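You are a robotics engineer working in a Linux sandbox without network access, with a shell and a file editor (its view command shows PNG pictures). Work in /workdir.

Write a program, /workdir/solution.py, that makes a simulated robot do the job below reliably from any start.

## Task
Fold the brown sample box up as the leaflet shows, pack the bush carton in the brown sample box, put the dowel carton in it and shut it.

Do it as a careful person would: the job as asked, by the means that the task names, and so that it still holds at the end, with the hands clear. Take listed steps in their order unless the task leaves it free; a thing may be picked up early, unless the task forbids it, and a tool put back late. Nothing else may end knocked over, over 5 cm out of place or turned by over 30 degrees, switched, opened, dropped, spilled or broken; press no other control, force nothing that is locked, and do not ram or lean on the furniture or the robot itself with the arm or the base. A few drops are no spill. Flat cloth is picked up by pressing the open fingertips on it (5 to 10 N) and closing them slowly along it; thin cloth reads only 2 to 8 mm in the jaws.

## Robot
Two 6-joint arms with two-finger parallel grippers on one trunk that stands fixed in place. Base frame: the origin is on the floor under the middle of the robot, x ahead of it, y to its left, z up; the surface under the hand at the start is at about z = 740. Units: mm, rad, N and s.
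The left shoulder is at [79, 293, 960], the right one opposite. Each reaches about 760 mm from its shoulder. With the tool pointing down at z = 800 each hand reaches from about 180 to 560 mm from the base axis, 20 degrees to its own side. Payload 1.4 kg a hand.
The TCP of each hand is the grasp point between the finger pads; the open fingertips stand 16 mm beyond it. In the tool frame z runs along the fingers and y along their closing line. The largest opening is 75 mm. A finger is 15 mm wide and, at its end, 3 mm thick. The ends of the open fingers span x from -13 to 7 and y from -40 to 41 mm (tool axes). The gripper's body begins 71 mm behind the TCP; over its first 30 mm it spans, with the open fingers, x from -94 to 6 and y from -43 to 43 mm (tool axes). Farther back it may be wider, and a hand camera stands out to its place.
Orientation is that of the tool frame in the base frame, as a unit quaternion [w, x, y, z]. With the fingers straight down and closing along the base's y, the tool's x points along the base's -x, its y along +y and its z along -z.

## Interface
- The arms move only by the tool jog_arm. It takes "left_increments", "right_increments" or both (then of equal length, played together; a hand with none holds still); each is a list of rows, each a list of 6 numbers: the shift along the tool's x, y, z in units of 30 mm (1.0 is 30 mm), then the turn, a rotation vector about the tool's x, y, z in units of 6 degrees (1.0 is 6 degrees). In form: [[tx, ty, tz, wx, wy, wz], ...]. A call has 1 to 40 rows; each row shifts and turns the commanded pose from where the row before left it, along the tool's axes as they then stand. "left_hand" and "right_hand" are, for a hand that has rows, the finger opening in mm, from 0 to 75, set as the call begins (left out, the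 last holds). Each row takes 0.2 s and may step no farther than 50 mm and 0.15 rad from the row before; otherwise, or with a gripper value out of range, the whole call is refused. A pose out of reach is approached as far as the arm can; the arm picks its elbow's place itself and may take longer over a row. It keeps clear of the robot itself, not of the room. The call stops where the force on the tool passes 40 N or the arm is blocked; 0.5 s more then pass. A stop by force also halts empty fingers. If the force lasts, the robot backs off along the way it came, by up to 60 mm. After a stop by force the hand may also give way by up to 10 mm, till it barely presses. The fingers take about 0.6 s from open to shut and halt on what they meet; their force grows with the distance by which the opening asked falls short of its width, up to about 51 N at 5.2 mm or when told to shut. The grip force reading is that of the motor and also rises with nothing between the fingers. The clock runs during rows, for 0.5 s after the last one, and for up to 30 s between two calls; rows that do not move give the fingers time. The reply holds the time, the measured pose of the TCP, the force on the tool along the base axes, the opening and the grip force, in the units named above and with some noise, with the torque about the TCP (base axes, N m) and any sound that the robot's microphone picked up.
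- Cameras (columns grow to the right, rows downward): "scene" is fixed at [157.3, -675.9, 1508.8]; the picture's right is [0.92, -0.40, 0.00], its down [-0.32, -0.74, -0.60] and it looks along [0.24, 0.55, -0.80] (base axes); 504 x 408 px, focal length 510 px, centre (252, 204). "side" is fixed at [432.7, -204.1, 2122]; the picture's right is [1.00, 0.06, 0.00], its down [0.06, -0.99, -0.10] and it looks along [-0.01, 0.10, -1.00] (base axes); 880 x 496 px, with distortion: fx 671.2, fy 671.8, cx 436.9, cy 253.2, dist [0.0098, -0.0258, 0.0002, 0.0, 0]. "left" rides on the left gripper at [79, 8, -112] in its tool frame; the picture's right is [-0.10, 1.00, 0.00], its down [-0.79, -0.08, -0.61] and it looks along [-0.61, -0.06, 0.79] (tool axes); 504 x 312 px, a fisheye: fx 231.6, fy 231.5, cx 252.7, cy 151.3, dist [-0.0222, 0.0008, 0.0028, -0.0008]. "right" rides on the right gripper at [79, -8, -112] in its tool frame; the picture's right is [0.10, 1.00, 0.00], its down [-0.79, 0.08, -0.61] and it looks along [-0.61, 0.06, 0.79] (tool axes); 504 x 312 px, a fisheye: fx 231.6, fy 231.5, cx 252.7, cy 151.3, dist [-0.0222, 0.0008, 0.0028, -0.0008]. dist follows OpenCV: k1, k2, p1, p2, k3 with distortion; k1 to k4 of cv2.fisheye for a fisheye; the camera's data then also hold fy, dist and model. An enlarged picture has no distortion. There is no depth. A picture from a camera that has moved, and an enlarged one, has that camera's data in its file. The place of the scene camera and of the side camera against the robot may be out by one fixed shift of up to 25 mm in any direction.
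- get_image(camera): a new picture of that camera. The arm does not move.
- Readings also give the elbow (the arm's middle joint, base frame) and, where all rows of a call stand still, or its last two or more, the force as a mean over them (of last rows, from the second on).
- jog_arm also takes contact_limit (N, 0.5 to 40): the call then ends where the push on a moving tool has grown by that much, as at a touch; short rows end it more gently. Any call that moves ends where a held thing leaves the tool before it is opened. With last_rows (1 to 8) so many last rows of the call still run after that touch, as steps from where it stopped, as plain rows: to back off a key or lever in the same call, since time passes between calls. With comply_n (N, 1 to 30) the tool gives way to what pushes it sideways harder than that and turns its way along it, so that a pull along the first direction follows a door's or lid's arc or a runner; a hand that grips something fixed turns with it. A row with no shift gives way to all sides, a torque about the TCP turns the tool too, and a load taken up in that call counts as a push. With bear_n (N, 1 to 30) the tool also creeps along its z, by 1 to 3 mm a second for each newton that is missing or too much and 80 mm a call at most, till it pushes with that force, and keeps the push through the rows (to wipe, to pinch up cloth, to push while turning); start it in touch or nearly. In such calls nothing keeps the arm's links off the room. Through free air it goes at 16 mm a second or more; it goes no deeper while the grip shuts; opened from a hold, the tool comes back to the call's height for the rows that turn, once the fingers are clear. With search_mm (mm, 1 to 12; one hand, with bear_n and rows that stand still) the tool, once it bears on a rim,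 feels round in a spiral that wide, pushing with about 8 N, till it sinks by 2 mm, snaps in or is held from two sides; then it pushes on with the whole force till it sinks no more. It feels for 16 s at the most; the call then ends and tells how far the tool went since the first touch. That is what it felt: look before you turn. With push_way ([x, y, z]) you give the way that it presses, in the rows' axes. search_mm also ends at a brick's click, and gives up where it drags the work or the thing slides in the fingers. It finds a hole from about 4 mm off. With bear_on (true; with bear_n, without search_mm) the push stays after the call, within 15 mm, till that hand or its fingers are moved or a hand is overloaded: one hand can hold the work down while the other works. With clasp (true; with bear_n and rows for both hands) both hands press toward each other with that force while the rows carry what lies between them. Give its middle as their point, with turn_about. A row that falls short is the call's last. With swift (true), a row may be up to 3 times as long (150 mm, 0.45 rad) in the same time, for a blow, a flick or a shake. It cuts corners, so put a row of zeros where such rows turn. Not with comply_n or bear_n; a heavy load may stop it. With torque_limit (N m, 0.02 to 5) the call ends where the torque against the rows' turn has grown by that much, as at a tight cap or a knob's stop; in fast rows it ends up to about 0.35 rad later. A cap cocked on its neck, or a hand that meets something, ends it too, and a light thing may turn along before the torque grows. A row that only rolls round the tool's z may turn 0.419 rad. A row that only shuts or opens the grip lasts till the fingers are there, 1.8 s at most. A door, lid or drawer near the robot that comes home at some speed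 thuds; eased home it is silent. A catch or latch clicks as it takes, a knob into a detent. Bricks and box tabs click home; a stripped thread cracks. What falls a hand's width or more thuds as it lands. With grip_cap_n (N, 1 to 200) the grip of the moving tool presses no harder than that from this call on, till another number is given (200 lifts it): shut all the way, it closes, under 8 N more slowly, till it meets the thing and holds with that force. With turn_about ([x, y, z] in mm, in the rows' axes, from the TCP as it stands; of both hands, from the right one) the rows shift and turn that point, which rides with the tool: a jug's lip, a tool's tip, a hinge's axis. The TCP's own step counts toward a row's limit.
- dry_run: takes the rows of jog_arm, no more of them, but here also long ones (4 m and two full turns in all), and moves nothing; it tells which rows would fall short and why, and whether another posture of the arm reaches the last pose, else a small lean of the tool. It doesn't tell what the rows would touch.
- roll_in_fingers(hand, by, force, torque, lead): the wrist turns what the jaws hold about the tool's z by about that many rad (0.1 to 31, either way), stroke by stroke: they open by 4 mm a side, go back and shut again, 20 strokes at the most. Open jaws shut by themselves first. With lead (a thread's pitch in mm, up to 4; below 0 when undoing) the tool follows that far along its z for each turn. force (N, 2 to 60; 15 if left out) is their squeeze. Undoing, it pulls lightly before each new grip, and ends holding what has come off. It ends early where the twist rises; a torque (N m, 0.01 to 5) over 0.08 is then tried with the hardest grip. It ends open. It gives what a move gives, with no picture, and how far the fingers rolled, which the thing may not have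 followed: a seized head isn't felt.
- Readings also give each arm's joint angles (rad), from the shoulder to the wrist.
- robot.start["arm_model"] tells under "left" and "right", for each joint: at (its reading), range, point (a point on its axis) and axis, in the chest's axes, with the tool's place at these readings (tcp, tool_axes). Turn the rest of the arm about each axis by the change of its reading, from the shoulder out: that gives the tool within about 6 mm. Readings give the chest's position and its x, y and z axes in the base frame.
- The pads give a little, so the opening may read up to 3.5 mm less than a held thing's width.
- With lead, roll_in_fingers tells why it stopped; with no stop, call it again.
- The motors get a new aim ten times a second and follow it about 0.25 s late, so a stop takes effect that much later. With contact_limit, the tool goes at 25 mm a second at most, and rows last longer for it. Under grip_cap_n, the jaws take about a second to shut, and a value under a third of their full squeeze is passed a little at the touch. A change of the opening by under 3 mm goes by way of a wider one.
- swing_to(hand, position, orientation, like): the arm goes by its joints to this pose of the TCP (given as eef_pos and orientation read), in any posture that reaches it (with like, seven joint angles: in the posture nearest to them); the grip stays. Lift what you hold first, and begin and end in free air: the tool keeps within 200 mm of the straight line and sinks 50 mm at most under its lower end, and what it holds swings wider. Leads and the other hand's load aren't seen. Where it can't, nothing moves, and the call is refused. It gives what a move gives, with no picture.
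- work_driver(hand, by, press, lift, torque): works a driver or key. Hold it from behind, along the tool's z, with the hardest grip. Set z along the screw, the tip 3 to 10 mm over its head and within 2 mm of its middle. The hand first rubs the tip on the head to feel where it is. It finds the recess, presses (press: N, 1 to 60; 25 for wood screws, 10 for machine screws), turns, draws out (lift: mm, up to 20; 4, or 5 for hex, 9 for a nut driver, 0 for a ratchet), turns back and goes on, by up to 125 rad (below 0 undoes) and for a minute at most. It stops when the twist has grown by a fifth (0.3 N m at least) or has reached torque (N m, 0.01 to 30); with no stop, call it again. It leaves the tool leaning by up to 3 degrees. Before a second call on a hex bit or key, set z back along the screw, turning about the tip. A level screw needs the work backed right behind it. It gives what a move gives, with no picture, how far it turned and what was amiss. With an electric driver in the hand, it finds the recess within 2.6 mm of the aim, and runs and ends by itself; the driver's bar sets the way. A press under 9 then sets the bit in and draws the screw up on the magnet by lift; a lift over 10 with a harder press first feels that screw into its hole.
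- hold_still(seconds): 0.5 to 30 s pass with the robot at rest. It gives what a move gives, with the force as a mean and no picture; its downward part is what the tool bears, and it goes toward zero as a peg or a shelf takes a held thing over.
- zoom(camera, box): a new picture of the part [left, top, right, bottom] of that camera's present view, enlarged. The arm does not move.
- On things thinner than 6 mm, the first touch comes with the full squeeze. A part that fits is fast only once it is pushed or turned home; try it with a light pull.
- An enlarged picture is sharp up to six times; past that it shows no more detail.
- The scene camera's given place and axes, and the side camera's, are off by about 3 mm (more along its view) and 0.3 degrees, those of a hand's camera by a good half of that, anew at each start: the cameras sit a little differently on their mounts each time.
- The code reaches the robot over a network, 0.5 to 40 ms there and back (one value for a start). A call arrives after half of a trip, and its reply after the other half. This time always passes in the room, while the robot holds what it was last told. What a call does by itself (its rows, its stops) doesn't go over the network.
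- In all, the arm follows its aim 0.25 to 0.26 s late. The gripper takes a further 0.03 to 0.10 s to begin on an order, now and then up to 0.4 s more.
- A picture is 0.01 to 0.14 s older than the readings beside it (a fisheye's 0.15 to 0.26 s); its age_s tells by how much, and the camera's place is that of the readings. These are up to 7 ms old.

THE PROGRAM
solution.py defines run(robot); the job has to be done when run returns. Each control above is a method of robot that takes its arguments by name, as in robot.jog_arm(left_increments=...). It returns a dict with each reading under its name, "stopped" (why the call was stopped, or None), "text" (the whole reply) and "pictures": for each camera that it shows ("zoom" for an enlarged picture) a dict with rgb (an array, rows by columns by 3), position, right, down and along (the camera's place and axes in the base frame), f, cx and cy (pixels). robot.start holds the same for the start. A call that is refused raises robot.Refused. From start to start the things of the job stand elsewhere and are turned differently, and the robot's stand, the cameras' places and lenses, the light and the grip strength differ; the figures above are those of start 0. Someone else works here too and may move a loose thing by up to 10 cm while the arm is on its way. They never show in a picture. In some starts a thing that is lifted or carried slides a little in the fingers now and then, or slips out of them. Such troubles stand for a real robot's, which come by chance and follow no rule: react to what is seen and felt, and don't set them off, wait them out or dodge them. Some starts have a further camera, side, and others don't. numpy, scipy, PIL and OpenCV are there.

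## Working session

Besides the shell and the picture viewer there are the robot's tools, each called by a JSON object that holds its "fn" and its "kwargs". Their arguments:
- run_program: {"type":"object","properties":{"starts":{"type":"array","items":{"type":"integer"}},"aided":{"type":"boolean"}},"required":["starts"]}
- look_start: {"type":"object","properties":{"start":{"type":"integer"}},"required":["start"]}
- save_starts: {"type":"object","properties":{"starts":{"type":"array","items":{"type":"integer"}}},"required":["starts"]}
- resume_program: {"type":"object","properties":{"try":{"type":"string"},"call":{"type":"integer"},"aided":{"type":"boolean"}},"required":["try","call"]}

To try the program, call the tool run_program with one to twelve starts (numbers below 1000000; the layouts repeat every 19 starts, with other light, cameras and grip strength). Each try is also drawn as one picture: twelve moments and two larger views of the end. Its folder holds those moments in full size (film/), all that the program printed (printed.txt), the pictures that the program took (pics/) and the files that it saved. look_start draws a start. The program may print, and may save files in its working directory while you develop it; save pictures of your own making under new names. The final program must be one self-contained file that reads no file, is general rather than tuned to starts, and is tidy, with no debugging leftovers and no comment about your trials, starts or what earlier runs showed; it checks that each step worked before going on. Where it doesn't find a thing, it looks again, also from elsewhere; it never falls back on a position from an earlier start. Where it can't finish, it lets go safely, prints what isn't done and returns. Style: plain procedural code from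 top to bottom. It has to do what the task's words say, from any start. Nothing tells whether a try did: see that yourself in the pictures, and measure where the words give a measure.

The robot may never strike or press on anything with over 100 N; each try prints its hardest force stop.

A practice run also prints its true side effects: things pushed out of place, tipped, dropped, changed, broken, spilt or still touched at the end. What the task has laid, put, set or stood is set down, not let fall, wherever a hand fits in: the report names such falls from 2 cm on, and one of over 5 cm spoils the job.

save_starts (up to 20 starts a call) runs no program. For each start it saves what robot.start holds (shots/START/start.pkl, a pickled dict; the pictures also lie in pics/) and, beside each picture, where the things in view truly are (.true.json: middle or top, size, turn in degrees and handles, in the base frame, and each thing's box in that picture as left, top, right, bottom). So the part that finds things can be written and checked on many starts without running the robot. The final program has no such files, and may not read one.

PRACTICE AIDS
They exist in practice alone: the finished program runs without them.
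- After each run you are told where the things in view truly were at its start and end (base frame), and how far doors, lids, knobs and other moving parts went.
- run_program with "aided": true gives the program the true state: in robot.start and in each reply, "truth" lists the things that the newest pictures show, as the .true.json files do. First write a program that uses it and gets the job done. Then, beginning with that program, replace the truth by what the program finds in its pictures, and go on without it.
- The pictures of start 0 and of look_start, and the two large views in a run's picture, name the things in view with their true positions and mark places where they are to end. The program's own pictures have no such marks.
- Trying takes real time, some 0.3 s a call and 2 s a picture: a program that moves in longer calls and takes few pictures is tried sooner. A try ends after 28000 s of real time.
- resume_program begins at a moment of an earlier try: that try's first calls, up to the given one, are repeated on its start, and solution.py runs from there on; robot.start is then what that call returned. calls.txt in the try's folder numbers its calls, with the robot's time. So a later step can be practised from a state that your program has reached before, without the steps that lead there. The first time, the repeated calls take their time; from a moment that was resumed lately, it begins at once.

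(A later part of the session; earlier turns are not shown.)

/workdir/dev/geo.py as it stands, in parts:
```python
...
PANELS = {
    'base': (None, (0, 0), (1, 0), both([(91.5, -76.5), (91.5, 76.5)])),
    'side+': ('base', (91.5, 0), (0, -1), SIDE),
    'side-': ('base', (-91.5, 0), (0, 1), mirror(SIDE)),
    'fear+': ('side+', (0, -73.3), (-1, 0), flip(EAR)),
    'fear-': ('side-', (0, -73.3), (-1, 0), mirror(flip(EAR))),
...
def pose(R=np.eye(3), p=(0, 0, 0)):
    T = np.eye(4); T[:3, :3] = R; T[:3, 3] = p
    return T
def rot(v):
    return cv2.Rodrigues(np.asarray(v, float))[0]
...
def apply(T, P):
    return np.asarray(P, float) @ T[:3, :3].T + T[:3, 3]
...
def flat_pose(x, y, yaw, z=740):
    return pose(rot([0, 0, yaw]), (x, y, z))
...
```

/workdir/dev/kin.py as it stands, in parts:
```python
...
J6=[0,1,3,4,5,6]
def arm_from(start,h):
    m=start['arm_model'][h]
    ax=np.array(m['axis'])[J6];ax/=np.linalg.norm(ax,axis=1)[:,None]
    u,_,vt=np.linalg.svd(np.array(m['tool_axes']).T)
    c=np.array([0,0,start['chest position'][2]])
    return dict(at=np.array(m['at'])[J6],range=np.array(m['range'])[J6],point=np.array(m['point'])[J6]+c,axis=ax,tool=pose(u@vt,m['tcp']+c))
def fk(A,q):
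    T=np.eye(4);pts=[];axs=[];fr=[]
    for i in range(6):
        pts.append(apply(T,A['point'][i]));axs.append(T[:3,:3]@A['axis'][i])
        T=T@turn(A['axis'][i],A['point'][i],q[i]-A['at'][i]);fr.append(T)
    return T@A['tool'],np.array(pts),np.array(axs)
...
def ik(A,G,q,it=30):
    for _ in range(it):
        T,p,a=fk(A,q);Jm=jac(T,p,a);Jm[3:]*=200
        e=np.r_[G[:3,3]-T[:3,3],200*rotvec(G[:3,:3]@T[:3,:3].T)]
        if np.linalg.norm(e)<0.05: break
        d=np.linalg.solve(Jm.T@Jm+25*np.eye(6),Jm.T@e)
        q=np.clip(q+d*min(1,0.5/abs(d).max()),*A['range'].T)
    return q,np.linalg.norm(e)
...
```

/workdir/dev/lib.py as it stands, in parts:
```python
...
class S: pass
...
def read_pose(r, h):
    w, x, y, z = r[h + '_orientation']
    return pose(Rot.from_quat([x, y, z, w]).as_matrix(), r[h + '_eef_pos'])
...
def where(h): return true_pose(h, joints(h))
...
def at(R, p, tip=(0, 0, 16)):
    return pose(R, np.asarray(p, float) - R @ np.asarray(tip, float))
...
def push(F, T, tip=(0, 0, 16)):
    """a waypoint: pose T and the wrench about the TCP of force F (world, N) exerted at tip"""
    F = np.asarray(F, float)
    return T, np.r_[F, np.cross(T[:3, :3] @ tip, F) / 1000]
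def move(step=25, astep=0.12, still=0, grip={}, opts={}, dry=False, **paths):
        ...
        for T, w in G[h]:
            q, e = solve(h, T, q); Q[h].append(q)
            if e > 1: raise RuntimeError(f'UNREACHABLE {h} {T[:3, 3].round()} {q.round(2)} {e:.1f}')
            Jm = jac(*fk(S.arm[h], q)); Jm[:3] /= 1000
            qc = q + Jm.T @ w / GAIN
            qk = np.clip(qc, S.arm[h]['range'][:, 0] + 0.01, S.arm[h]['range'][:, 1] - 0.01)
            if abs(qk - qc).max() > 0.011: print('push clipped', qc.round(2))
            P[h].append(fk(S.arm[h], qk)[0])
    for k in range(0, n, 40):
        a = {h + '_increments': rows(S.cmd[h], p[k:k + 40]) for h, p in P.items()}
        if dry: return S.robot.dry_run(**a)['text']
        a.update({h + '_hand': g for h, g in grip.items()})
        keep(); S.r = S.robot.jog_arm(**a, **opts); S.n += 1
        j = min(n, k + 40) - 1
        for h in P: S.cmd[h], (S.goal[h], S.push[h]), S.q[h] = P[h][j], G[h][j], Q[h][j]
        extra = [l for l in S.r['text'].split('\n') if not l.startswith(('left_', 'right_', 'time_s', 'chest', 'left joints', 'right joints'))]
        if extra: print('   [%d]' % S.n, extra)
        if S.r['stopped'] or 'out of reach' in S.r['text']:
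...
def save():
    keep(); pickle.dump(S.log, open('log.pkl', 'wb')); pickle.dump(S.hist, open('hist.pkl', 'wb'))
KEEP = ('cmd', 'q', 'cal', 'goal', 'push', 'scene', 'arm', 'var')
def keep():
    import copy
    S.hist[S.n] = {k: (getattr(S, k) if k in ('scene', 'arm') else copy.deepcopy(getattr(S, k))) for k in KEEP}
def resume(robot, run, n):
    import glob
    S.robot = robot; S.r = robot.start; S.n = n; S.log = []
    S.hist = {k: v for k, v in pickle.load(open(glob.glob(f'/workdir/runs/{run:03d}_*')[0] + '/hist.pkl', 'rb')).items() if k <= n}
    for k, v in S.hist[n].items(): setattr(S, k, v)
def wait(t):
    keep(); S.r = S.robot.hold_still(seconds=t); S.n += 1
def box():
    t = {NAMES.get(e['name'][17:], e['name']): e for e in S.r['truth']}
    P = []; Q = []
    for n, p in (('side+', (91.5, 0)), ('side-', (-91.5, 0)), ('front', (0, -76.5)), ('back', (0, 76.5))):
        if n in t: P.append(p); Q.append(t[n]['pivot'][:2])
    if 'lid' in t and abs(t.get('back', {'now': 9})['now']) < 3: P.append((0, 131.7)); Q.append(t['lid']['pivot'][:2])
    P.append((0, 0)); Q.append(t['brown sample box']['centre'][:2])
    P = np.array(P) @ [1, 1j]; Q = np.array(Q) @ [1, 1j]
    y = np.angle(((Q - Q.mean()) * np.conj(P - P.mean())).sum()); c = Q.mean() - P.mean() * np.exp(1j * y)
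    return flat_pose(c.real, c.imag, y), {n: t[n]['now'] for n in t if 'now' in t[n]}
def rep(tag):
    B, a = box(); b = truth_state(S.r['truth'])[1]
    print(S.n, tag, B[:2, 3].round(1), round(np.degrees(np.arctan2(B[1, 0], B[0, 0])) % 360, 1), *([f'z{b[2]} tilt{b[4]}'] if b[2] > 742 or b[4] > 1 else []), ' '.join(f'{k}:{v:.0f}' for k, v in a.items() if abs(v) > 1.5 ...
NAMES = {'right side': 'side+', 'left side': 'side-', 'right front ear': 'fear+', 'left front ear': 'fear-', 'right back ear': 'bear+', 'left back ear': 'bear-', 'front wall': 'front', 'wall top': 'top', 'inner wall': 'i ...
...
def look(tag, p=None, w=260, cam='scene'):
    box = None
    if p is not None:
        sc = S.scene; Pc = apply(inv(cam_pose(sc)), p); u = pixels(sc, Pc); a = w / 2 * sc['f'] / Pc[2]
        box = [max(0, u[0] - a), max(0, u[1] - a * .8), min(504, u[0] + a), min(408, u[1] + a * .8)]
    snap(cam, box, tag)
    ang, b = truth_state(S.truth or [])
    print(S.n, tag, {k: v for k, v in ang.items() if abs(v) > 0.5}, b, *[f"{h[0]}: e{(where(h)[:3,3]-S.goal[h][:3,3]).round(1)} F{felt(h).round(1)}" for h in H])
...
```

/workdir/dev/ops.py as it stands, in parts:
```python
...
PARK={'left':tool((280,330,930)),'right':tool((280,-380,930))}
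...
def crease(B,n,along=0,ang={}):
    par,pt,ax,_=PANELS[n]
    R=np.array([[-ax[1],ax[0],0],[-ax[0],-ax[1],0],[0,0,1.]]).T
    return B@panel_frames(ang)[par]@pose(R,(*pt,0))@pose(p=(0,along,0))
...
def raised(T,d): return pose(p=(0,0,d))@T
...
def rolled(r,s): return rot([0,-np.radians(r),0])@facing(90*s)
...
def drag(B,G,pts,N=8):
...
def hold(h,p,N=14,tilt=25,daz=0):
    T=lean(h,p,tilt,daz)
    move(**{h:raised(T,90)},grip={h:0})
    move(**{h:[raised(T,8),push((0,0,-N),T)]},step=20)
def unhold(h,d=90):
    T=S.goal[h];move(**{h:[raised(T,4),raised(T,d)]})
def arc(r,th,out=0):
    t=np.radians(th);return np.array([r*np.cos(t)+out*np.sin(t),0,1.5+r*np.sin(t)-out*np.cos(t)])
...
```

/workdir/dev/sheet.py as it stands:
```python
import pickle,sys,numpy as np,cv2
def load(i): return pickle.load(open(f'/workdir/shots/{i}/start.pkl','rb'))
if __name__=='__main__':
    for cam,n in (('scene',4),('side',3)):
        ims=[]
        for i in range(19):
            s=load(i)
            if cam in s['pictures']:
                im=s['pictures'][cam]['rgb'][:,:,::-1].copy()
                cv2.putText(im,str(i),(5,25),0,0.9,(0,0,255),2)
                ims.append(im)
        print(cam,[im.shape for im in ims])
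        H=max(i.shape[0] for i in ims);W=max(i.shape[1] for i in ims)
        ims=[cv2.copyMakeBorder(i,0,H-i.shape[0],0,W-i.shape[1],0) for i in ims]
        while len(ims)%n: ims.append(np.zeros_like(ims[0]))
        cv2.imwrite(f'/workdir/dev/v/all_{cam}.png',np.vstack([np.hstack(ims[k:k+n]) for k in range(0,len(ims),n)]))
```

{"fn": "resume_program", "kwargs": {"try": "026_start0", "call": 45, "aided": true}}

```text
start 0: the program ran to its end; ended at 106 s after 11 calls; force stops 0; side effects: sample box is still touched; picture: runs/028_start0/film.png
truly, at the start (base frame, mm): brown sample box middle [389.0, -144.0, 741.0], turned -175.0 degrees; bush carton middle [468.0, 199.0, 748.0], turned 18.0 degrees; brown sample box inside top [389.0, -146.0, 743.0], turned -175.0 degrees; dowel carton middle [366.0, 298.0, 748.0], turned -1.0 degrees; brown sample box inner wall middle [376.0, 21.0, 741.0], turned to -0.0 degrees (shut 90.0, open 0.0); brown sample box wall top middle [378.0, -10.0, 741.0], turned to -0.0 degrees (shut 90.0, open 0.0); brown sample box right side middle [270.0, -154.0, 741.0], turned to -0.0 degrees (shut 90.0, open 0.0); brown sample box right front ear middle [262.0, -52.0, 741.0], turned to -0.0 degrees (shut 90.0, open 0.0); brown sample box front wall middle [381.0, -40.0, 741.0], turned to -0.0 degrees (shut 90.0, open 0.0); brown sample box right back ear middle [279.0, -256.0, 741.0], turned to 0.0 degrees (shut 90.0, open 0.0); brown sample box left front ear middle [499.0, -32.0, 741.0], turned to -0.0 degrees (shut 90.0, open 0.0); brown sample box back wall middle [398.0, -248.0, 741.0], turned to -0.0 degrees (shut 90.0, open 0.0); brown sample box left side middle [508.0, -135.0, 741.0], turned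 to -0.0 degrees (shut 90.0, open 0.0); brown sample box right lid wing middle [298.0, -359.0, 741.0], turned to 0.0 degrees (shut 90.0, open 0.0); brown sample box lid middle [406.0, -347.0, 741.0], turned to 0.0 degrees (shut 90.0, open 0.0); brown sample box left back ear middle [516.0, -237.0, 741.0], turned to 0.0 degrees (shut 90.0, open 0.0)
truly, at the end (base frame, mm): brown sample box middle [350.0, -63.0, 741.0], turned -177.0 degrees; bush carton middle [468.0, 199.0, 748.0], turned 18.0 degrees; brown sample box inside top [350.0, -65.0, 743.0], turned -177.0 degrees; dowel carton middle [366.0, 298.0, 748.0], turned -1.0 degrees; brown sample box front wall middle [345.0, 41.0, 742.0], turned to 0.1 degrees (shut 90.0, open 0.0); brown sample box right front ear middle [226.0, 34.0, 742.0], turned to 0.2 degrees (shut 90.0, open 0.0); brown sample box right side middle [231.0, -69.0, 742.0], turned to 0.1 degrees (shut 90.0, open 0.0); brown sample box wall top middle [344.0, 72.0, 742.0], turned to -0.1 degrees (shut 90.0, open 0.0); brown sample box left side middle [469.0, -58.0, 742.0], turned to 0.1 degrees (shut 90.0, open 0.0); brown sample box inner wall middle [342.0, 102.0, 742.0], turned to 0.3 degrees (shut 90.0, open 0.0); brown sample box left back ear middle [474.0, -160.0, 742.0], turned to 0.0 degrees (shut 90.0, open 0.0); brown sample box back wall middle [355.0, -167.0, 742.0], turned to 0.0 degrees (shut 90.0, open 0.0); brown sample box left front ear middle [464.0, 45.0, 742.0], turned to 0.2 degrees (shut 90.0, open 0.0); brown sample box right back ear middle [236.0, -171.0, 742.0], turned to 0.0 degrees (shut 90.0, open 0.0); brown sample box left lid wing middle [468.0, -264.0, 742.0], turned to 0.4 degrees (shut 90.0, open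 0.0); brown sample box lid middle [360.0, -266.0, 742.0], turned to -0.0 degrees (shut 90.0, open 0.0)
truly, parts that move: brown sample box inner wall turns from 90 (shut) to 0 (open) degrees: -0 at the start, -0 to 0.3 on the way, 0.3 at the end; brown sample box wall top turns from 90 (shut) to 0 (open) degrees: -0 at the start, -0.1 to 0.5 on the way, -0.1 at the end; brown sample box right side turns from 90 (shut) to 0 (open) degrees: -0 at the start, -0 to 0.1 on the way, 0.1 at the end; brown sample box right front ear turns from 90 (shut) to 0 (open) degrees: -0 at the start, -0 to 0.2 on the way, 0.2 at the end; brown sample box front wall turns from 90 (shut) to 0 (open) degrees: -0 at the start, -0.1 to 0.1 on the way, 0.1 at the end; brown sample box right back ear turns from 90 (shut) to 0 (open) degrees: 0 at the start, 0 to 0 on the way, 0 at the end; brown sample box left front ear turns from 90 (shut) to 0 (open) degrees: -0 at the start, -0 to 0.2 on the way, 0.2 at the end; brown sample box back wall turns from 90 (shut) to 0 (open) degrees: -0 at the start, -0 to -0 on the way, 0 at the end
47 hold [350.7 -62.7] 182.9  w 0.0 0.0
[54.4  0.4 -0.8]
[50.8  1.8 -1.1]
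50 caught [350.6 -62.7] 182.9  w 0.0 75.0
[34.3 -5.5 14.4]
51 20 [350.4 -63.2] 182.5  w 0.0 74.8
[30.5 -4.1 33.6]
52 40 [350.4 -63.2] 182.5  w 0.0 74.8
[13.5 -5.  45.4]
53 over [350.3 -63.4] 182.6  w 0.0 73.8
55 off [349.9 -63.4] 182.8  w 0.0 74.8
56 end {} [350.0, -63.0, 741.0, -177.0, 0] l: e[-5.1  3.8  3.2] F[  1.2  -1.7 -18.7] r: e[ 0.  -1.5 -3.5] F[-0.2  0.7  1.2]
```

```bash
cd /workdir/dev; cat > fric.py <<'E'
from lib import *
import sheet
st=sheet.load(0);A={h:arm_from(st,h) for h in H}
hist=pickle.load(open('../runs/026_start0/hist.pkl','rb'));L=pickle.load(open('../runs/026_start0/log.pkl','rb'))
for e in L:
    h=e['cam']
    if h=='scene': continue
    qm=np.array(e['r'][h+'_joint angles'])[J6];qm=ik(A[h],read_pose(e['r'],h),qm)[0]
    qc=ik(A[h],e['cmd'][h],qm)[0];dq=hist[e['n']]['q'][h]-hist[e['n']-2]['q'][h]
    print(h[0],np.degrees(qc-qm).round(2),np.degrees(dq).round(0),(read_pose(e['r'],h)[:3,3]-e['cmd'][h][:3,3]).round(1))
E
python3 fric.py
```

```text
l [ 0.11  0.13 -0.09 -0.14  0.21 -0.4 ] [ 53.  37. -35. -11.   0.   6.] [-0.7  0.5  0.6]
l [-0.16 -0.27  0.05  0.05  0.28  0.01] [ -2. -14.  31. -15.  13.  59.] [-1.3 -1.3 -1.4]
l [ 0.05  0.2  -0.09 -0.02 -0.39 -0.16] [  11.   19.  -30.   11.  -26. -118.] [1.1 1.1 1.1]
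l [-0.13  0.06  0.21 -0.09  0.2   0.04] [-10.  18. -19.  31.  13.  -3.] [-0.4 -1.7  0.9]
l [ 0.13 -0.52 -0.1  -0.04  0.41  0.24] [  7. -11.  -3.   2.   0.  62.] [-0.8  0.9 -3.5]
l [-0.16 -0.39  0.17 -0.36 -0.5  -0.19] [ -8. -21.  59. -83.   0.   0.] [-0.9  1.  -2.6]
l [-0.1   0.13 -0.27  0.13 -0.24 -0.19] [-17.   6. -17.  41. -27. -11.] [-0.9  0.4 -0.4]
l [ 0.18  0.49 -0.53  0.13  0.55  0.43] [ 30.  16. -27.  11.  53.  21.] [-0.6  1.3  1. ]
r [ 0.17  0.3  -0.14  0.09  0.39  0.16] [ 51.  17.  -6. -21.   0.  19.] [ 0.  -0.   1.1]
r [ 0.06  0.37  0.07  0.18 -0.25 -0.37] [ 12.   3.   6.  -7. -13. -59.] [2.  0.6 2.5]
r [-0.24 -0.39  0.41  0.2   0.23  0.28] [-19. -13.  17.  -3.  26. 118.] [ 1.5  2.7 -0. ]
r [ 0.05  0.06  0.43 -0.2  -0.19 -0.08] [  8.  49. -62.  43. -13.   3.] [1.9 0.3 1.6]
r [-0.14 -0.28  0.18  0.04  0.06 -0.24] [  -5.  -13.   24.  -11.   -1. -124.] [-0.1  1.1 -1.1]
r [ 0.12 -0.39  0.46 -0.22  0.19  0.39] [  9. -19.   4.   2.   1.  62.] [ 1.1  0.4 -0.2]
r [-0.07  0.25  0.45 -0.18 -0.16  0.14] [ -8. -10.  41. -76.   1.  -0.] [2.8 1.5 3.3]
r [ 0.08  0.56 -0.55  0.6   0.26  0.36] [ 22.  22. -43.  51.  26.  12.] [0.2 0.2 1.3]
r [-0.06  0.24 -0.    0.24 -0.08 -0.02] [-37. -12.  19.  -7. -53. -25.] [1.3 0.5 1.1]
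```

```bash
cd /workdir/dev; cat >> ops.py <<'E'
def lift(h,C,width,s,top,pitch=0,dwell=3):
    tx=5 if pitch>0 else -8 if pitch<0 else 0
    def A(r,w,N=0,z=2.5,f=1,a=-2): return push((0,0,-N),C@at(rolled(r,s)@rot([0,-np.radians(pitch),0]),(a,0,z),(tx,-s*w/2,16)),(tx,-s*w/2*f,16))
    def inner(): return apply(inv(C)@where(h),(tx,-s*S.r[h+'_width']/2,16)).round(1)
    w=width+9
    move(**{h:A(0,w,0,75)},grip={h:w})
    move(**{h:[A(-3,w,0,6),A(-3,w,12,f=.4)]},step=12);print('land',inner())
    move(**{h:A(-3,width+1,12,f=.4)},grip={h:width-5},still=2)
    w=S.r[h+'_width'];print('grip',inner(),w,S.r[h+'_gripper_force'])
    move(**{h:[A(r,w,N,a=1) for r,N in ((5,11),(15,10),(28,8),(top,8-3*(top-28)/32))]},astep=.06);rep('lifted')
    wait(dwell)
    move(**{h:A(top,75,4)},grip={h:75},still=2)
    move(**{h:[A(top*.6,75,0,20,a=-4),A(0,75,0,80,a=-8)]});rep('let go')
def fold2(h,C,width,s,th0=20,Fn=3,pitch=0,dwell=8):
    o=(0,s*37.5,16);R=C[:3,:3]
    def A(p,F=(0,0,0),r=0): return push(R@F,C@at(rolled(r,s)@rot([0,-np.radians(pitch),0]),p,o),o)
    move(**{h:A((width+8,0,70))},grip={h:75})
    move(**{h:[A((width+8,0,7)),A((width-6,0,7),(-Fn,0,0))]},step=12)
    print(apply(inv(C)@where(h),o).round(1));rep('caught')
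    move(**{h:[A(arc(width,t)-[0,0,13],(-Fn*(1-t/100),0,1)) for t in range(25,60,5)]})
    print(apply(inv(C)@where(h),o).round(1));rep(55)
    move(**{h:[A(p,(-1,0,0)) for p in ((10,0,36),arc(40,90,1.5),arc(42,105,1.5),arc(42,125,1.5))]},step=8)
    print(apply(inv(C)@where(h),o).round(1));rep('over')
    wait(dwell)
    move(**{h:[A(p) for p in (arc(44,105,3),arc(48,80,3),arc(54,60,5),(35,0,90))]});rep('off')
E
cat > /workdir/solution.py <<'E'
import sys; sys.path.insert(0,'/workdir/dev')
from ops import *
def run(robot):
  try:
    resume(robot,26,45)
    B,_=box()
    lift('right',crease(B,'side-',-20),55.3,-1,50)
    B,_=box()
    hold('left',apply(B,(45,-50,2)),12);rep('hold')
    fold2('right',crease(B,'side-',-45),55.3,-1)
    unhold('left')
    look('end',B[:3,3],500)
    drag(box()[0],flat_pose(393,-10,np.radians(173)),{'left':(30,-110),'right':(0,170)},6)
    move(left=PARK['left'])
    B,_=box()
    lift('right',crease(B,'side+',50),55.3,1,48,15)
    B,_=box()
    hold('left',apply(B,(-45,-50,2)),12);rep('hold')
    fold2('right',crease(B,'side+',45),55.3,1)
    look('end',B[:3,3],500)
  finally: save()
E
```

```text
(no output)
```

{"fn": "resume_program", "kwargs": {"try": "026_start0", "call": 45, "aided": true}}

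```text
start 0: the program crashed; ended at 161 s after 35 calls; force stops 0; side effects: sample box is still touched; picture: runs/029_start0/film.png
truly, at the start (base frame, mm): brown sample box middle [389.0, -144.0, 741.0], turned -175.0 degrees; bush carton middle [468.0, 199.0, 748.0], turned 18.0 degrees; brown sample box inside top [389.0, -146.0, 743.0], turned -175.0 degrees; dowel carton middle [366.0, 298.0, 748.0], turned -1.0 degrees; brown sample box inner wall middle [376.0, 21.0, 741.0], turned to -0.0 degrees (shut 90.0, open 0.0); brown sample box wall top middle [378.0, -10.0, 741.0], turned to -0.0 degrees (shut 90.0, open 0.0); brown sample box right side middle [270.0, -154.0, 741.0], turned to -0.0 degrees (shut 90.0, open 0.0); brown sample box right front ear middle [262.0, -52.0, 741.0], turned to -0.0 degrees (shut 90.0, open 0.0); brown sample box front wall middle [381.0, -40.0, 741.0], turned to -0.0 degrees (shut 90.0, open 0.0); brown sample box right back ear middle [279.0, -256.0, 741.0], turned to 0.0 degrees (shut 90.0, open 0.0); brown sample box left front ear middle [499.0, -32.0, 741.0], turned to -0.0 degrees (shut 90.0, open 0.0); brown sample box back wall middle [398.0, -248.0, 741.0], turned to -0.0 degrees (shut 90.0, open 0.0); brown sample box left side middle [508.0, -135.0, 741.0], turned to -0.0 degrees (shut 90.0, open 0.0); brown sample box right lid wing middle [298.0, -359.0, 741.0], turned to 0.0 degrees (shut 90.0, open 0.0); brown sample box lid middle [406.0, -347.0, 741.0], turned to 0.0 degrees (shut 90.0, open 0.0); brown sample box left back ear middle [516.0, -237.0, 741.0], turned to 0.0 degrees (shut 90.0, open 0.0)
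truly, at the end (base frame, mm): brown sample box middle [384.0, -28.0, 741.0], turned 175.0 degrees; bush carton middle [468.0, 200.0, 748.0], turned 18.0 degrees; brown sample box inside top [384.0, -30.0, 743.0], turned 175.0 degrees; dowel carton middle [366.0, 298.0, 748.0], turned -1.0 degrees; brown sample box front wall middle [392.0, 76.0, 742.0], turned to 0.1 degrees (shut 90.0, open 0.0); brown sample box wall top middle [395.0, 107.0, 742.0], turned to 0.2 degrees (shut 90.0, open 0.0); brown sample box left front ear middle [507.0, 65.0, 755.0], turned to 0.2 degrees (shut 90.0, open 0.0); brown sample box right side middle [266.0, -18.0, 749.0], turned to 14.9 degrees (shut 90.0, open 0.0); brown sample box right back ear middle [258.0, -120.0, 749.0], turned to 0.3 degrees (shut 90.0, open 0.0); brown sample box left side middle [499.0, -37.0, 755.0], turned to 29.7 degrees (shut 90.0, open 0.0); brown sample box inner wall middle [397.0, 137.0, 742.0], turned to 0.2 degrees (shut 90.0, open 0.0); brown sample box back wall middle [375.0, -132.0, 741.0], turned to 0.0 degrees (shut 90.0, open 0.0); brown sample box right front ear middle [274.0, 84.0, 749.0], turned to 0.3 degrees (shut 90.0, open 0.0); brown sample box left back ear middle [490.0, -139.0, 755.0], turned to 0.1 degrees (shut 90.0, open 0.0); brown sample box right lid wing middle [259.0, -225.0, 742.0], turned to 0.3 degrees (shut 90.0, open 0.0); brown sample box lid middle [367.0, -230.0, 742.0], turned to -0.0 degrees (shut 90.0, open 0.0)
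truly, parts that move: brown sample box inner wall turns from 90 (shut) to 0 (open) degrees: -0 at the start, -0 to 0.3 on the way, 0.2 at the end; brown sample box wall top turns from 90 (shut) to 0 (open) degrees: -0 at the start, -0.1 to 0.2 on the way, 0.2 at the end; brown sample box right side turns from 90 (shut) to 0 (open) degrees: -0 at the start, -0 to 14.9 on the way, 14.9 at the end; brown sample box right front ear turns from 90 (shut) to 0 (open) degrees: -0 at the start, -0 to 0.3 on the way, 0.3 at the end; brown sample box front wall turns from 90 (shut) to 0 (open) degrees: -0 at the start, -0.1 to 0.4 on the way, 0.1 at the end; brown sample box right back ear turns from 90 (shut) to 0 (open) degrees: 0 at the start, 0 to 0.3 on the way, 0.3 at the end; brown sample box left front ear turns from 90 (shut) to 0 (open) degrees: -0 at the start, -0 to 0.2 on the way, 0.2 at the end; brown sample box back wall turns from 90 (shut) to 0 (open) degrees: -0 at the start, -0.1 to 0.2 on the way, 0 at the end
land [-3.1  1.4  0.7]
grip [3.4 2.6 0.3] 51.9 8.9
49 lifted [351.2 -62.6] 182.9 side-:52 w 0.0 51.1
52 let go [347.9 -63.6] 183.2 side-:26 w 0.0 75.0
54 hold [348.  -63.8] 183.1 side-:26 w 0.0 75.0
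[45.5 -2.1  6.5]
56 caught [347.8 -63.7] 183.1 side-:29 w 0.0 75.0
[32.5 -2.8 28.5]
57 55 [347.6 -63.7] 182.9 side-:52 w 0.0 75.0
[19.9 -8.5 47.1]
58 over [343.2 -68.2] 180.0 side-:30 w 0.0 74.0
60 off [342.8 -68.2] 180.0 side-:30 w 0.0 75.0
62 end {'side-': 30.2} [343.0, -68.0, 741.0, 180.0, 0] l: e[-1.7  0.5 -3.4] F[-0.1  0.6  1.7] r: e[-0.6 -1.  -2.9] F[-0.4  0.6  1.1]
err [np.float64(88.4), np.float64(66.3)]
65 drag [383.  -27.9] 175.6  w 0.0 0.0
err [np.float64(7.1), np.float64(8.4)]
66 drag [383.9 -27.4] 175.4  w 0.0 0.0
err [np.float64(6.4), np.float64(7.3)]
67 drag [383.9 -27.4] 175.4  w 0.0 0.0
68 up [383.9 -27.4] 175.4  w 0.0 0.0
land [1.7 2.1 3.3]
grip [5.5 3.2 3. ] 52.0 10.1
73 lifted [382.  -27.5] 175.3 side+:15 side-:30 w 0.0 49.7
76 let go [384.  -27.8] 175.3 side+:15 side-:30 w 0.0 74.6
78 hold [384.  -27.8] 175.3 side-:30 side+:15 w 0.0 74.6
   [80] ['right hand out of reach, approached as far as the arm can: row 1 (row 1: the arm would meet the other arm; short by 10.0 mm and 0.0 rad)']
Traceback (most recent call last):
  File "solution.py", line 19, in run
    fold2('right',crease(B,'side+',45),55.3,1)
    ~~~~~^^^^^^^^^^^^^^^^^^^^^^^^^^^^^^^^^^^^^
  File "/workdir/dev/ops.py", line 97, in fold2
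    move(**{h:[A((width+8,0,7)),A((width-6,0,7),(-Fn,0,0))]},step=12)
    ~~~~^^^^^^^^^^^^^^^^^^^^^^^^^^^^^^^^^^^^^^^^^^^^^^^^^^^^^^^^^^^^^
  File "/workdir/dev/lib.py", line 96, in move
    if not S.r['stopped']: raise RuntimeError('short')
                           ^^^^^^^^^^^^^^^^^^^^^^^^^^^
RuntimeError: short
```

```bash
cd /workdir; ls runs/029_start0/film; cat dev/m.py; python3 dev/m.py dev/v/a.png 3 1 runs/029_start0/film/0[2-4]*.png runs/029_start0/film/09*.png runs/029_start0/film/1[01]*.png; cat dev/coll.py | head -50
```

```text
00_75s.png
01_82s.png
02_88s.png
03_94s.png
04_101s.png
05_108s.png
06_124s.png
07_132s.png
08_140s.png
09_149s.png
10_159s.png
11_161s.png
import sys,cv2,numpy as np
# usage: m.py out ncols scale files...
out=sys.argv[1];n=int(sys.argv[2]);sc=float(sys.argv[3])
ims=[]
for f in sys.argv[4:]:
    im=cv2.imread(f)
    if sc!=1: im=cv2.resize(im,None,fx=sc,fy=sc,interpolation=cv2.INTER_CUBIC if sc>1 else cv2.INTER_AREA)
    cv2.putText(im,f.split('/')[-1][:-4],(3,13),0,0.45,(0,0,255),1)
    ims.append(im)
H=max(i.shape[0] for i in ims);W=max(i.shape[1] for i in ims)
ims=[cv2.copyMakeBorder(i,0,H-i.shape[0],0,W-i.shape[1],0) for i in ims]
while len(ims)%n: ims.append(np.zeros_like(ims[0]))
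cv2.imwrite(out,np.vstack([np.hstack(ims[k:k+n]) for k in range(0,len(ims),n)]))
import pickle,re,collections,glob
from lib import *
from sheet import load
D=pickle.load(open(sorted(glob.glob('../runs/*/dry.pkl'))[-1],'rb'));st=load(0);A={h:arm_from(st,h) for h in ('left','right')}
def parts(h,q):
    T,p,a=fk(A[h],q)
    L=lambda *v:apply(T,v)
    return dict(fore=(p[2],p[3]),wrist=(p[3],p[4]),motor=(L(-44.7,0,-170),L(-44.7,0,-90)),finger=(L(0,0,-60),L(0,0,16)),fb=(L(-85,0,-70),L(0,0,-70)),cam=(L(-44,0,-125),L(79,0,-112)))
def sd(a,b):
    s=np.linspace(0,1,25)[:,None]
    return np.linalg.norm((a[0]+s*(a[1]-a[0]))[:,None]-(b[0]+s*(b[1]-b[0]))[None],axis=2).min()
R=[];SS=[]
for qr,Q,t in D:
    m=re.findall(r'\(row (\d+): ([^;]*); short by ([\d.]+)',t)
    hit=bool(m);r=int(m[0][0]) if hit else 40
    if hit and 'body' in m[0][1] or r<5: continue
    q=Q[r-1]+(Q[r-2]-Q[r-1])*float(m[0][2])/8.3 if hit else Q[-1]
    a,b=parts('left',q),parts('right',qr)
    R.append((hit,r,m[0][2] if hit else 0,{(i,j):sd(a[i],b[j]) for i in a for j in b}));SS.append((hit,q,qr))
pickle.dump(SS,open('coll.pkl','wb'))
print(len(R),sum(r[0] for r in R))
for hit,r,s,d in R[::6]:
    k=sorted(d,key=d.get);print(hit,r,s,[(i,j,int(d[i,j])) for i,j in k[:3]])
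mn=collections.defaultdict(lambda:1e9)
for hit,r,s,d in R:
    for k,v in d.items(): mn[tuple(sorted(k))]=min(mn[tuple(sorted(k))],v)
print({k:int(v) for k,v in mn.items()})
```

View /workdir/dev/v/a.png

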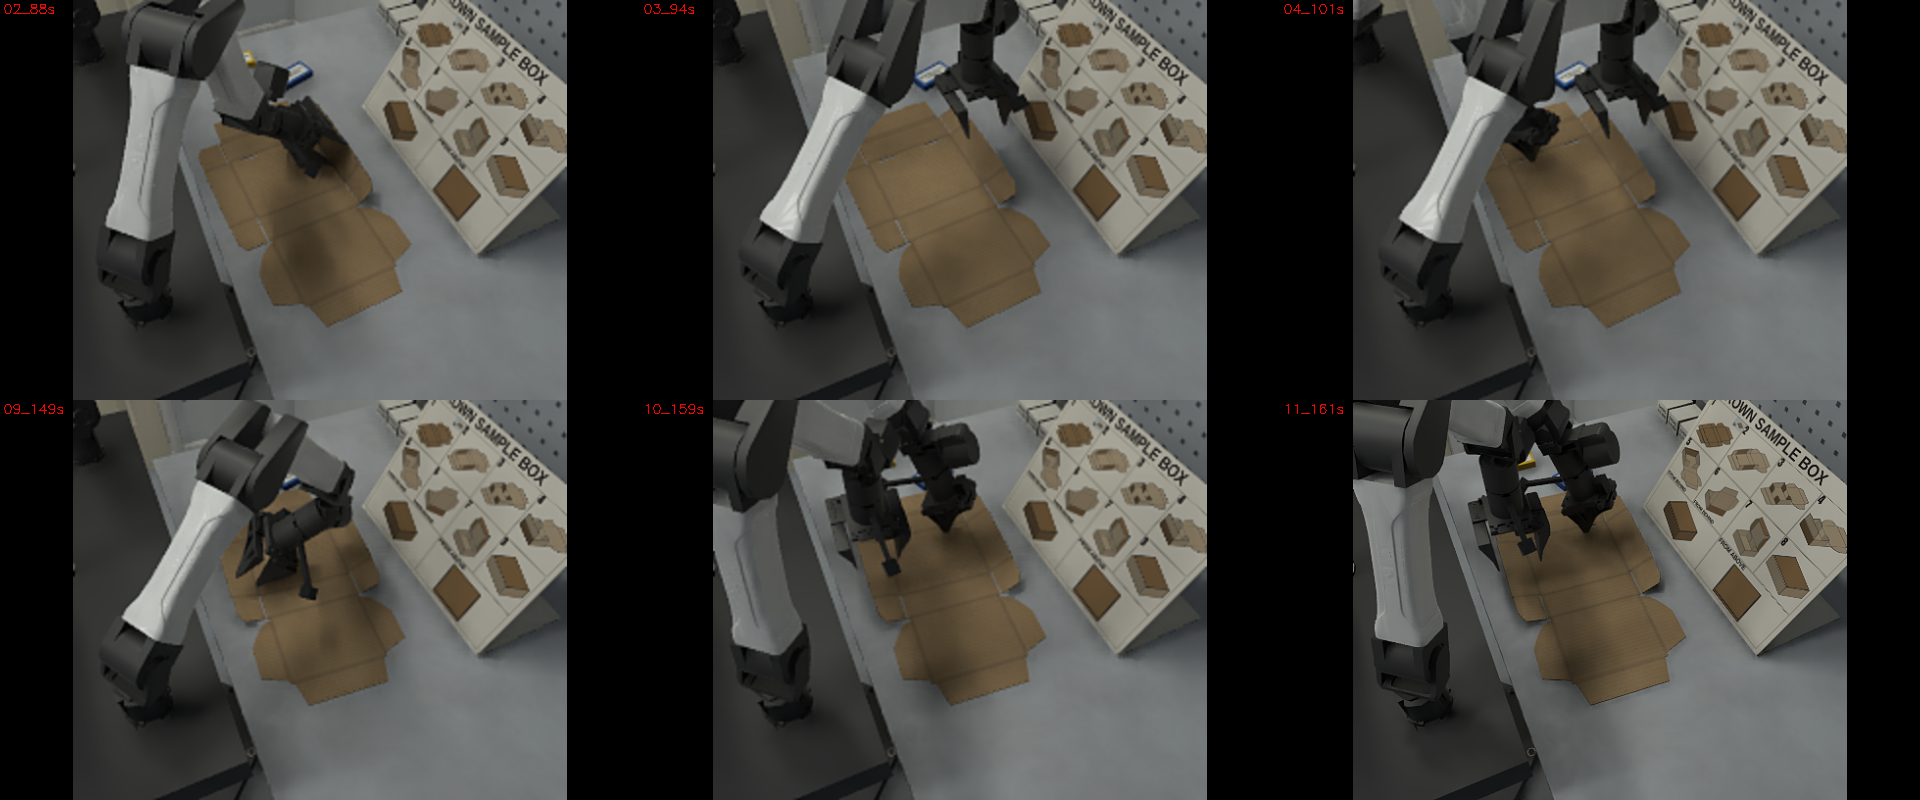

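```bash
cd /workdir/dev
cat >> ops.py <<'E'
def crease_pass(h,C,width,s,th0,top=50,pitch=0,dwell=4,carry=None):
    tx=5 if pitch>0 else -8 if pitch<0 else 0
    def A(r,w,N=0,z=2.5,f=1,a=-3): return push((0,0,-N),C@at(rolled(r,s)@rot([0,-np.radians(pitch),0]),(a,0,z),(tx,-s*w/2,16)),(tx,-s*w/2*f,16))
    def inner(): return apply(inv(C)@where(h),(tx,-s*S.r[h+'_width']/2,16)).round(1)
    t=np.radians(th0);span=width*np.cos(t)+1.5*np.sin(t)
    w=span+(9 if th0<6 else 13);r0,f=(-3,.4) if th0<6 else (0,1)
    a=-3 if th0<6 else -5
    move(**{h:A(0,w,0,75,a=a)},grip={h:w})
    move(**{h:[A(r0,w,0,6,a=a),A(r0,w,12 if th0<6 else 9,f=f,a=a)]},step=12);print('land',inner())
    if th0<39:
        move(**{h:A(r0,span+1,12 if th0<6 else 9,f=f)},grip={h:span-4},still=2)
        w=S.r[h+'_width'];print('grip',inner(),w,S.r[h+'_gripper_force'])
        move(**{h:[A(r,w,N,a=1) for r,N in ((5,10),(15,9),(28,7),(top,5))]},astep=.06);rep('lifted')
        wait(dwell)
        move(**{h:A(top,70,4,a=0)},grip={h:70},still=1)
        move(**{h:[A(top*.7,70,0,15,a=-8),A(0,70,0,80,a=-12)]});rep('let go')
    else:
        move(**{h:A(0,5,7,a=-2)},grip={h:5},step=11,still=2);rep('shut');print(inner())
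        move(**{h:A(34,5,5,a=-2)},astep=.08);rep('over')
        wait(2*dwell)
        move(**{h:A(0,5,3,a=-2)},astep=.1)
        if carry is not None:
            move(**{h:A(0,3,0,3,a=-2)},grip={h:0},still=1)
            T=S.goal[h];C=carry@C
            move(**{h:raised(carry@T,1)},step=12,astep=.04,still=1);rep('carried')
            move(**{h:A(0,3,4,a=-2)})
        move(**{h:A(0,45,2,a=-5)},grip={h:45},step=11,still=1)
        move(**{h:A(0,45,0,80,a=-8)});rep('let go')
def crease_it(h,n,along,width,s,target=58,carry=None,**kw):
    for k in range(6):
        B,ang=box()
        if ang[n]>target: return
        crease_pass(h,crease(B,n,along,ang),width,s,ang[n],carry=None if carry is None else carry@inv(B),**kw)
E
cat > /workdir/solution.py <<'E'
import sys; sys.path.insert(0,'/workdir/dev')
from ops import *
def run(robot):
  try:
    resume(robot,26,45)
    crease_it('right','side-',-20,55.3,-1,carry=flat_pose(393,-10,np.radians(173)),top=55)
    crease_it('right','side+',40,55.3,1,top=48,pitch=15)
    move(**PARK)
    look('end',box()[0][:3,3],500)
  finally: save()
E
```

```text
(no output)
```

{"fn": "resume_program", "kwargs": {"try": "026_start0", "call": 45, "aided": true}}

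```text
start 0: the program crashed; ended at 76 s after 0 calls; force stops 0; side effects: none; picture: runs/030_start0/film.png
truly, at the start (base frame, mm): brown sample box middle [389.0, -144.0, 741.0], turned -175.0 degrees; bush carton middle [468.0, 199.0, 748.0], turned 18.0 degrees; brown sample box inside top [389.0, -146.0, 743.0], turned -175.0 degrees; dowel carton middle [366.0, 298.0, 748.0], turned -1.0 degrees; brown sample box inner wall middle [376.0, 21.0, 741.0], turned to -0.0 degrees (shut 90.0, open 0.0); brown sample box wall top middle [378.0, -10.0, 741.0], turned to -0.0 degrees (shut 90.0, open 0.0); brown sample box right side middle [270.0, -154.0, 741.0], turned to -0.0 degrees (shut 90.0, open 0.0); brown sample box right front ear middle [262.0, -52.0, 741.0], turned to -0.0 degrees (shut 90.0, open 0.0); brown sample box front wall middle [381.0, -40.0, 741.0], turned to -0.0 degrees (shut 90.0, open 0.0); brown sample box right back ear middle [279.0, -256.0, 741.0], turned to 0.0 degrees (shut 90.0, open 0.0); brown sample box left front ear middle [499.0, -32.0, 741.0], turned to -0.0 degrees (shut 90.0, open 0.0); brown sample box back wall middle [398.0, -248.0, 741.0], turned to -0.0 degrees (shut 90.0, open 0.0); brown sample box left side middle [508.0, -135.0, 741.0], turned to -0.0 degrees (shut 90.0, open 0.0); brown sample box right lid wing middle [298.0, -359.0, 741.0], turned to 0.0 degrees (shut 90.0, open 0.0); brown sample box lid middle [406.0, -347.0, 741.0], turned to 0.0 degrees (shut 90.0, open 0.0); brown sample box left back ear middle [516.0, -237.0, 741.0], turned to 0.0 degrees (shut 90.0, open 0.0)
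truly, at the end (base frame, mm): brown sample box middle [351.0, -63.0, 742.0], turned -177.0 degrees; bush carton middle [468.0, 199.0, 748.0], turned 18.0 degrees; brown sample box inside top [351.0, -64.0, 743.0], turned -177.0 degrees; dowel carton middle [366.0, 298.0, 748.0], turned -1.0 degrees; brown sample box lid flap middle [366.0, -360.0, 742.0], turned to 0.1 degrees (shut 90.0, open 0.0); brown sample box right lid wing middle [254.0, -275.0, 742.0], turned to 0.3 degrees (shut 90.0, open 0.0); brown sample box lid middle [361.0, -266.0, 742.0], turned to -0.0 degrees (shut 90.0, open 0.0); brown sample box right back ear middle [237.0, -171.0, 742.0], turned to 0.0 degrees (shut 90.0, open 0.0); brown sample box left lid wing middle [469.0, -263.0, 742.0], turned to 0.4 degrees (shut 90.0, open 0.0); brown sample box back wall middle [356.0, -167.0, 742.0], turned to 0.0 degrees (shut 90.0, open 0.0); brown sample box inner wall middle [342.0, 103.0, 742.0], turned to 0.3 degrees (shut 90.0, open 0.0); brown sample box wall top middle [344.0, 72.0, 742.0], turned to -0.1 degrees (shut 90.0, open 0.0); brown sample box left back ear middle [475.0, -159.0, 742.0], turned to 0.0 degrees (shut 90.0, open 0.0); brown sample box front wall middle [345.0, 41.0, 742.0], turned to -0.1 degrees (shut 90.0, open 0.0); brown sample box right front ear middle [226.0, 33.0, 742.0], turned to 0.2 degrees (shut 90.0, open 0.0); brown sample box right side middle [232.0, -69.0, 742.0], turned to 0.1 degrees (shut 90.0, open 0.0)
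truly, parts that move: brown sample box inner wall turns from 90 (shut) to 0 (open) degrees: -0 at the start, -0 to 0.3 on the way, 0.3 at the end; brown sample box wall top turns from 90 (shut) to 0 (open) degrees: -0 at the start, -0.1 to -0 on the way, -0.1 at the end; brown sample box right side turns from 90 (shut) to 0 (open) degrees: -0 at the start, -0 to 0.1 on the way, 0.1 at the end; brown sample box right front ear turns from 90 (shut) to 0 (open) degrees: -0 at the start, -0 to 0.2 on the way, 0.2 at the end; brown sample box front wall turns from 90 (shut) to 0 (open) degrees: -0 at the start, -0.1 to -0 on the way, -0.1 at the end; brown sample box right back ear turns from 90 (shut) to 0 (open) degrees: 0 at the start, 0 to 0 on the way, 0 at the end; brown sample box left front ear turns from 90 (shut) to 0 (open) degrees: -0 at the start, -0 to -0 on the way, -0 at the end; brown sample box back wall turns from 90 (shut) to 0 (open) degrees: -0 at the start, -0 to -0 on the way, 0 at the end
Traceback (most recent call last):
  File "solution.py", line 6, in run
    crease_it('right','side-',-20,55.3,-1,carry=flat_pose(393,-10,np.radians(173)),top=55)
    ~~~~~~~~~^^^^^^^^^^^^^^^^^^^^^^^^^^^^^^^^^^^^^^^^^^^^^^^^^^^^^^^^^^^^^^^^^^^^^^^^^^^^^
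  File "/workdir/dev/ops.py", line 136, in crease_it
    if ang[n]>target: return
       ~~~^^^
KeyError: 'side-'
```

```bash
cd /workdir/dev; python3 - <<'E'
s=open('lib.py').read()
s=s.replace("return flat_pose(c.real, c.imag, y), {n: t[n]['now'] for n in t if 'now' in t[n]}","""ang = S.var.setdefault('ang', {n: 0 for n in PANELS}); S.seen = [n for n in t if 'now' in t[n]]
    ang.update({n: t[n]['now'] for n in S.seen})
    return flat_pose(c.real, c.imag, y), dict(ang)""")
s=s.replace("' '.join(f'{k}:{v:.0f}' for k, v in a.items() if abs(v) > 1.5)","' '.join(f'{k}:{v:.0f}' + '?' * (k not in S.seen) for k, v in a.items() if abs(v) > 1.5)")
s=s.replace("KEEP = ('cmd',","KEEP = ('width', 'cmd',").replace("    import copy\n","    import copy\n    S.width = {h: S.r[h + '_width'] for h in H}\n")
s=s.replace("    for k in range(0, n, 40):\n","""    if getattr(S.robot, 'mock', 0): clear_check(Q, grip)
    for k in range(0, n, 40):
""")
s+='''
def spheres(h, q, w):
    x = S.cal[h]; T, p, a = fk(S.arm[h], q + x[:6]); T = pose(p=x[6:9]) @ T; p = p + x[6:9]
    L = []; line = lambda a, b, n: np.linspace(np.array(a, float), np.array(b, float), n)
    for s in (1, -1):
        y = s * (w / 2 + 3)
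        L += [('finger', apply(T, v), 5) for v in np.r_[line((1, y, 11), (1, y, -66), 8), line((-8, y, 11), (-84, y, -66), 10)]]
    L += [('body', apply(T, (x, y, -86)), 16) for x in (-79, -56, -32, -9) for y in (-28, 0, 28)]
    L += [('motor', apply(T, (-44.7, 0, z)), 32) for z in (-125, -145, -165)]
    e = 8 if h == 'left' else -8
    L += [('stalk', apply(T, v), 8) for v in line((-10, 0, -128), (79, e, -118), 8)] + [('camera', apply(T, (84, e, -118)), 20)]
    L += [('wrist', v, 42) for v in line(p[4], p[3], 4)] + [('forearm', v, 34) for v in line(p[3], p[2], 9)] + [('upper', v, 40) for v in line(p[2], p[1], 6)]
    return [l[0] for l in L], np.array([l[1] for l in L]), np.array([l[2] for l in L])
def clearance(q, w):
    (na, pa, ra), (nb, pb, rb) = (spheres(h, q[h], w[h]) for h in H)
    D = np.linalg.norm(pa[:, None] - pb[None], axis=2) - ra[:, None] - rb[None]
    i, j = np.unravel_index(D.argmin(), D.shape)
    return D[i, j], na[i], nb[j]
def clear_check(Q, grip):
    w = {h: grip.get(h, S.r[h + '_width']) for h in H}; n = len(list(Q.values())[0])
    c = min((*clearance({h: Q[h][k] if h in Q else S.q[h] for h in H}, w), k) for k in range(n))
    if c[0] < 25: print('  CLEAR', S.n + 1, round(c[0]), c[1:], n)
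    for h in Q:
        m = min((min(np.minimum(q - S.arm[h]['range'][:, 0], S.arm[h]['range'][:, 1] - q)), k) for k, q in enumerate(Q[h]))
        if m[0] < 0.08: print('  JOINT', S.n + 1, h, Q[h][m[1]].round(2))
        b = []
        for q in Q[h]:
            na, p, r = spheres(h, q, w[h]); k = (p[:, 2] - r < 870) & (p[:, 2] + r > 790) & np.array([v != 'upper' for v in na])
            if k.any(): b.append((p[k, 0] - r[k]).min())
        if b and min(b) < 200: print('  BODY', S.n + 1, h, round(min(b)))
'''
open('lib.py','w').write(s)
E
cat > mock.py <<'E'
import sys,glob,re,os,runpy
sys.path.insert(0,'/workdir/dev')
import lib
from lib import *
import sheet
src=open('/workdir/solution.py').read()
m=re.search(r'resume\(robot, ?(\d+), ?(\d+)\)',src)
st=sheet.load(0)
class Mock:
    mock=1
    def __init__(s):
        s.B=flat_pose(*np.load('/workdir/dev/true_poses.npy')[0]);s.ang={}
        s.T={h:read_pose(st,h) for h in H};s.w={h:75 for h in H};s.q={h:np.array(st[h+'_joint angles'])[J6] for h in H};s.A={h:arm_from(st,h) for h in H}
        if m:
            hs=pickle.load(open(glob.glob(f'/workdir/runs/{int(m[1]):03d}_*')[0]+'/hist.pkl','rb'))[int(m[2])]
            s.T=dict(hs['cmd']);s.q=dict(hs['q']);s.w=dict(hs.get('width',s.w));s.ang=dict(hs['var'].get('ang',{}));s.A=hs['arm']
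        if len(sys.argv)>1: v=eval(sys.argv[1]);s.B=flat_pose(v[0],v[1],np.radians(v[2]))
        if len(sys.argv)>2: s.ang.update(eval(sys.argv[2]))
        s.start={**st,**s.read()}
    def read(s):
        r={'stopped':None,'text':'','pictures':{'x':st['pictures']['scene']},'time_s':0}
        for h in H:
            x,y,z,w=Rot.from_matrix(s.T[h][:3,:3]).as_quat()
            s.q[h]=ik(s.A[h],s.T[h],s.q[h])[0]
            r.update({h+'_eef_pos':s.T[h][:3,3],h+'_orientation':[w,x,y,z],h+'_width':s.w[h],h+'_gripper_force':0,h+'_joint angles':np.insert(s.q[h],2,0),h+'_force':[0,0,0]})
        inv_n={v:k for k,v in NAMES.items()}
        r['truth']=[dict(name='brown sample box',centre=list(s.B[:3,3]),yaw=0,tilt=0)]+[dict(name='brown sample box '+inv_n[n],now=s.ang.get(n,0),pivot=apply(s.B,(*PANELS[n][1],1))) for n in inv_n]
        return r
    def jog_arm(s,**k):
        for h in H:
            for v in k.get(h+'_increments',[]):
                v=np.array(v)
                if np.linalg.norm(v[:3])*30>50 or np.linalg.norm(v[3:])*np.radians(6)>.15: print('  ROW TOO LONG',S.n+1,v.round(2))
                s.T[h]=s.T[h]@pose(rot(np.radians(v[3:]*6)),v[:3]*30);s.q[h]=ik(s.A[h],s.T[h],s.q[h],4)[0]
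            s.w[h]=k.get(h+'_hand',s.w[h])
            assert 0<=s.w[h]<=75
        return s.read()
    def __getattr__(s,n): return lambda **k:s.read()
os.chdir('/tmp')
lib.rep=lambda *a:None
runpy.run_path('/workdir/solution.py')['run'](Mock())
print('mock done')
E
python3 mock.py "(351,-63,183)" 2>&1 | sort | uniq | head -20; cp /workdir/solution.py /tmp/s.py; cp ../runs/029_start0/solution.py /workdir/solution.py;  python3 mock.py "(351,-63,183)" | grep -E "CLEAR|BODY|JOINT|Error"; cp /tmp/s.py /workdir/solution.py
```

```text
   [100] ['']
   [101] ['']
   [102] ['']
   [103] ['']
   [104] ['']
   [105] ['']
   [107] ['']
   [108] ['']
   [109] ['']
   [110] ['']
   [111] ['']
   [112] ['']
   [114] ['']
   [115] ['']
   [116] ['']
   [117] ['']
   [118] ['']
   [119] ['']
   [121] ['']
   [122] ['']
  CLEAR 58 -17 ('body', 'body', 8) 9
  CLEAR 60 -9 ('body', 'finger', 0) 5
  BODY 70 right 192
  BODY 71 right 181
  BODY 72 right 185
  BODY 73 right 190
  BODY 76 right 187
  BODY 79 right 188
  BODY 80 right 188
  CLEAR 81 9 ('wrist', 'wrist', 6) 7
  CLEAR 82 -33 ('wrist', 'wrist', 8) 9
  CLEAR 84 -24 ('wrist', 'wrist', 0) 5
```

```bash
cd /workdir/dev; sed -i "s/'text':''/'text':'time_s'/" mock.py; python3 - <<'E'
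from lib import *
hs=pickle.load(open('../runs/029_start0/hist.pkl','rb'))
for n in (58,78,79):
    for k,v in hs[n].items(): setattr(S,k,v)
    q={h:ik(S.arm[h],S.cmd[h],S.q[h])[0] for h in H}
    print(n,clearance(S.q,{'left':0,'right':75}))
    S.cal={h:np.zeros(21) for h in H}
    print('cmd',clearance(q,{'left':0,'right':75}))
E
python3 mock.py "(351,-63,183)" 2>&1 | grep -vE "^(land|grip)" | sort | uniq | head -20
```

```text
58 (np.float64(-17.482844002628422), 'body', 'body')
cmd (np.float64(1.2570217149281362), 'wrist', 'body')
78 (np.float64(52.85085766699663), 'wrist', 'wrist')
cmd (np.float64(56.03511848247031), 'wrist', 'finger')
79 (np.float64(15.830438597587687), 'wrist', 'wrist')
cmd (np.float64(18.48895020068585), 'forearm', 'wrist')
  BODY 101 right 196
  BODY 102 right 193
  BODY 103 right 181
  BODY 104 right 185
  BODY 105 right 190
  BODY 108 right 196
  BODY 109 right 193
  BODY 110 right 181
  BODY 111 right 185
  BODY 112 right 190
  BODY 115 right 196
  BODY 116 right 193
  BODY 117 right 181
  BODY 118 right 185
  BODY 119 right 190
  BODY 122 right 196
  BODY 123 right 193
  BODY 124 right 181
  BODY 125 right 185
  BODY 126 right 190
```

```bash
cd /workdir/dev; sed -i "s/if c\[0\] < 25: print/if c[0] < 35: print/" lib.py
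```

```text
(no output)
```

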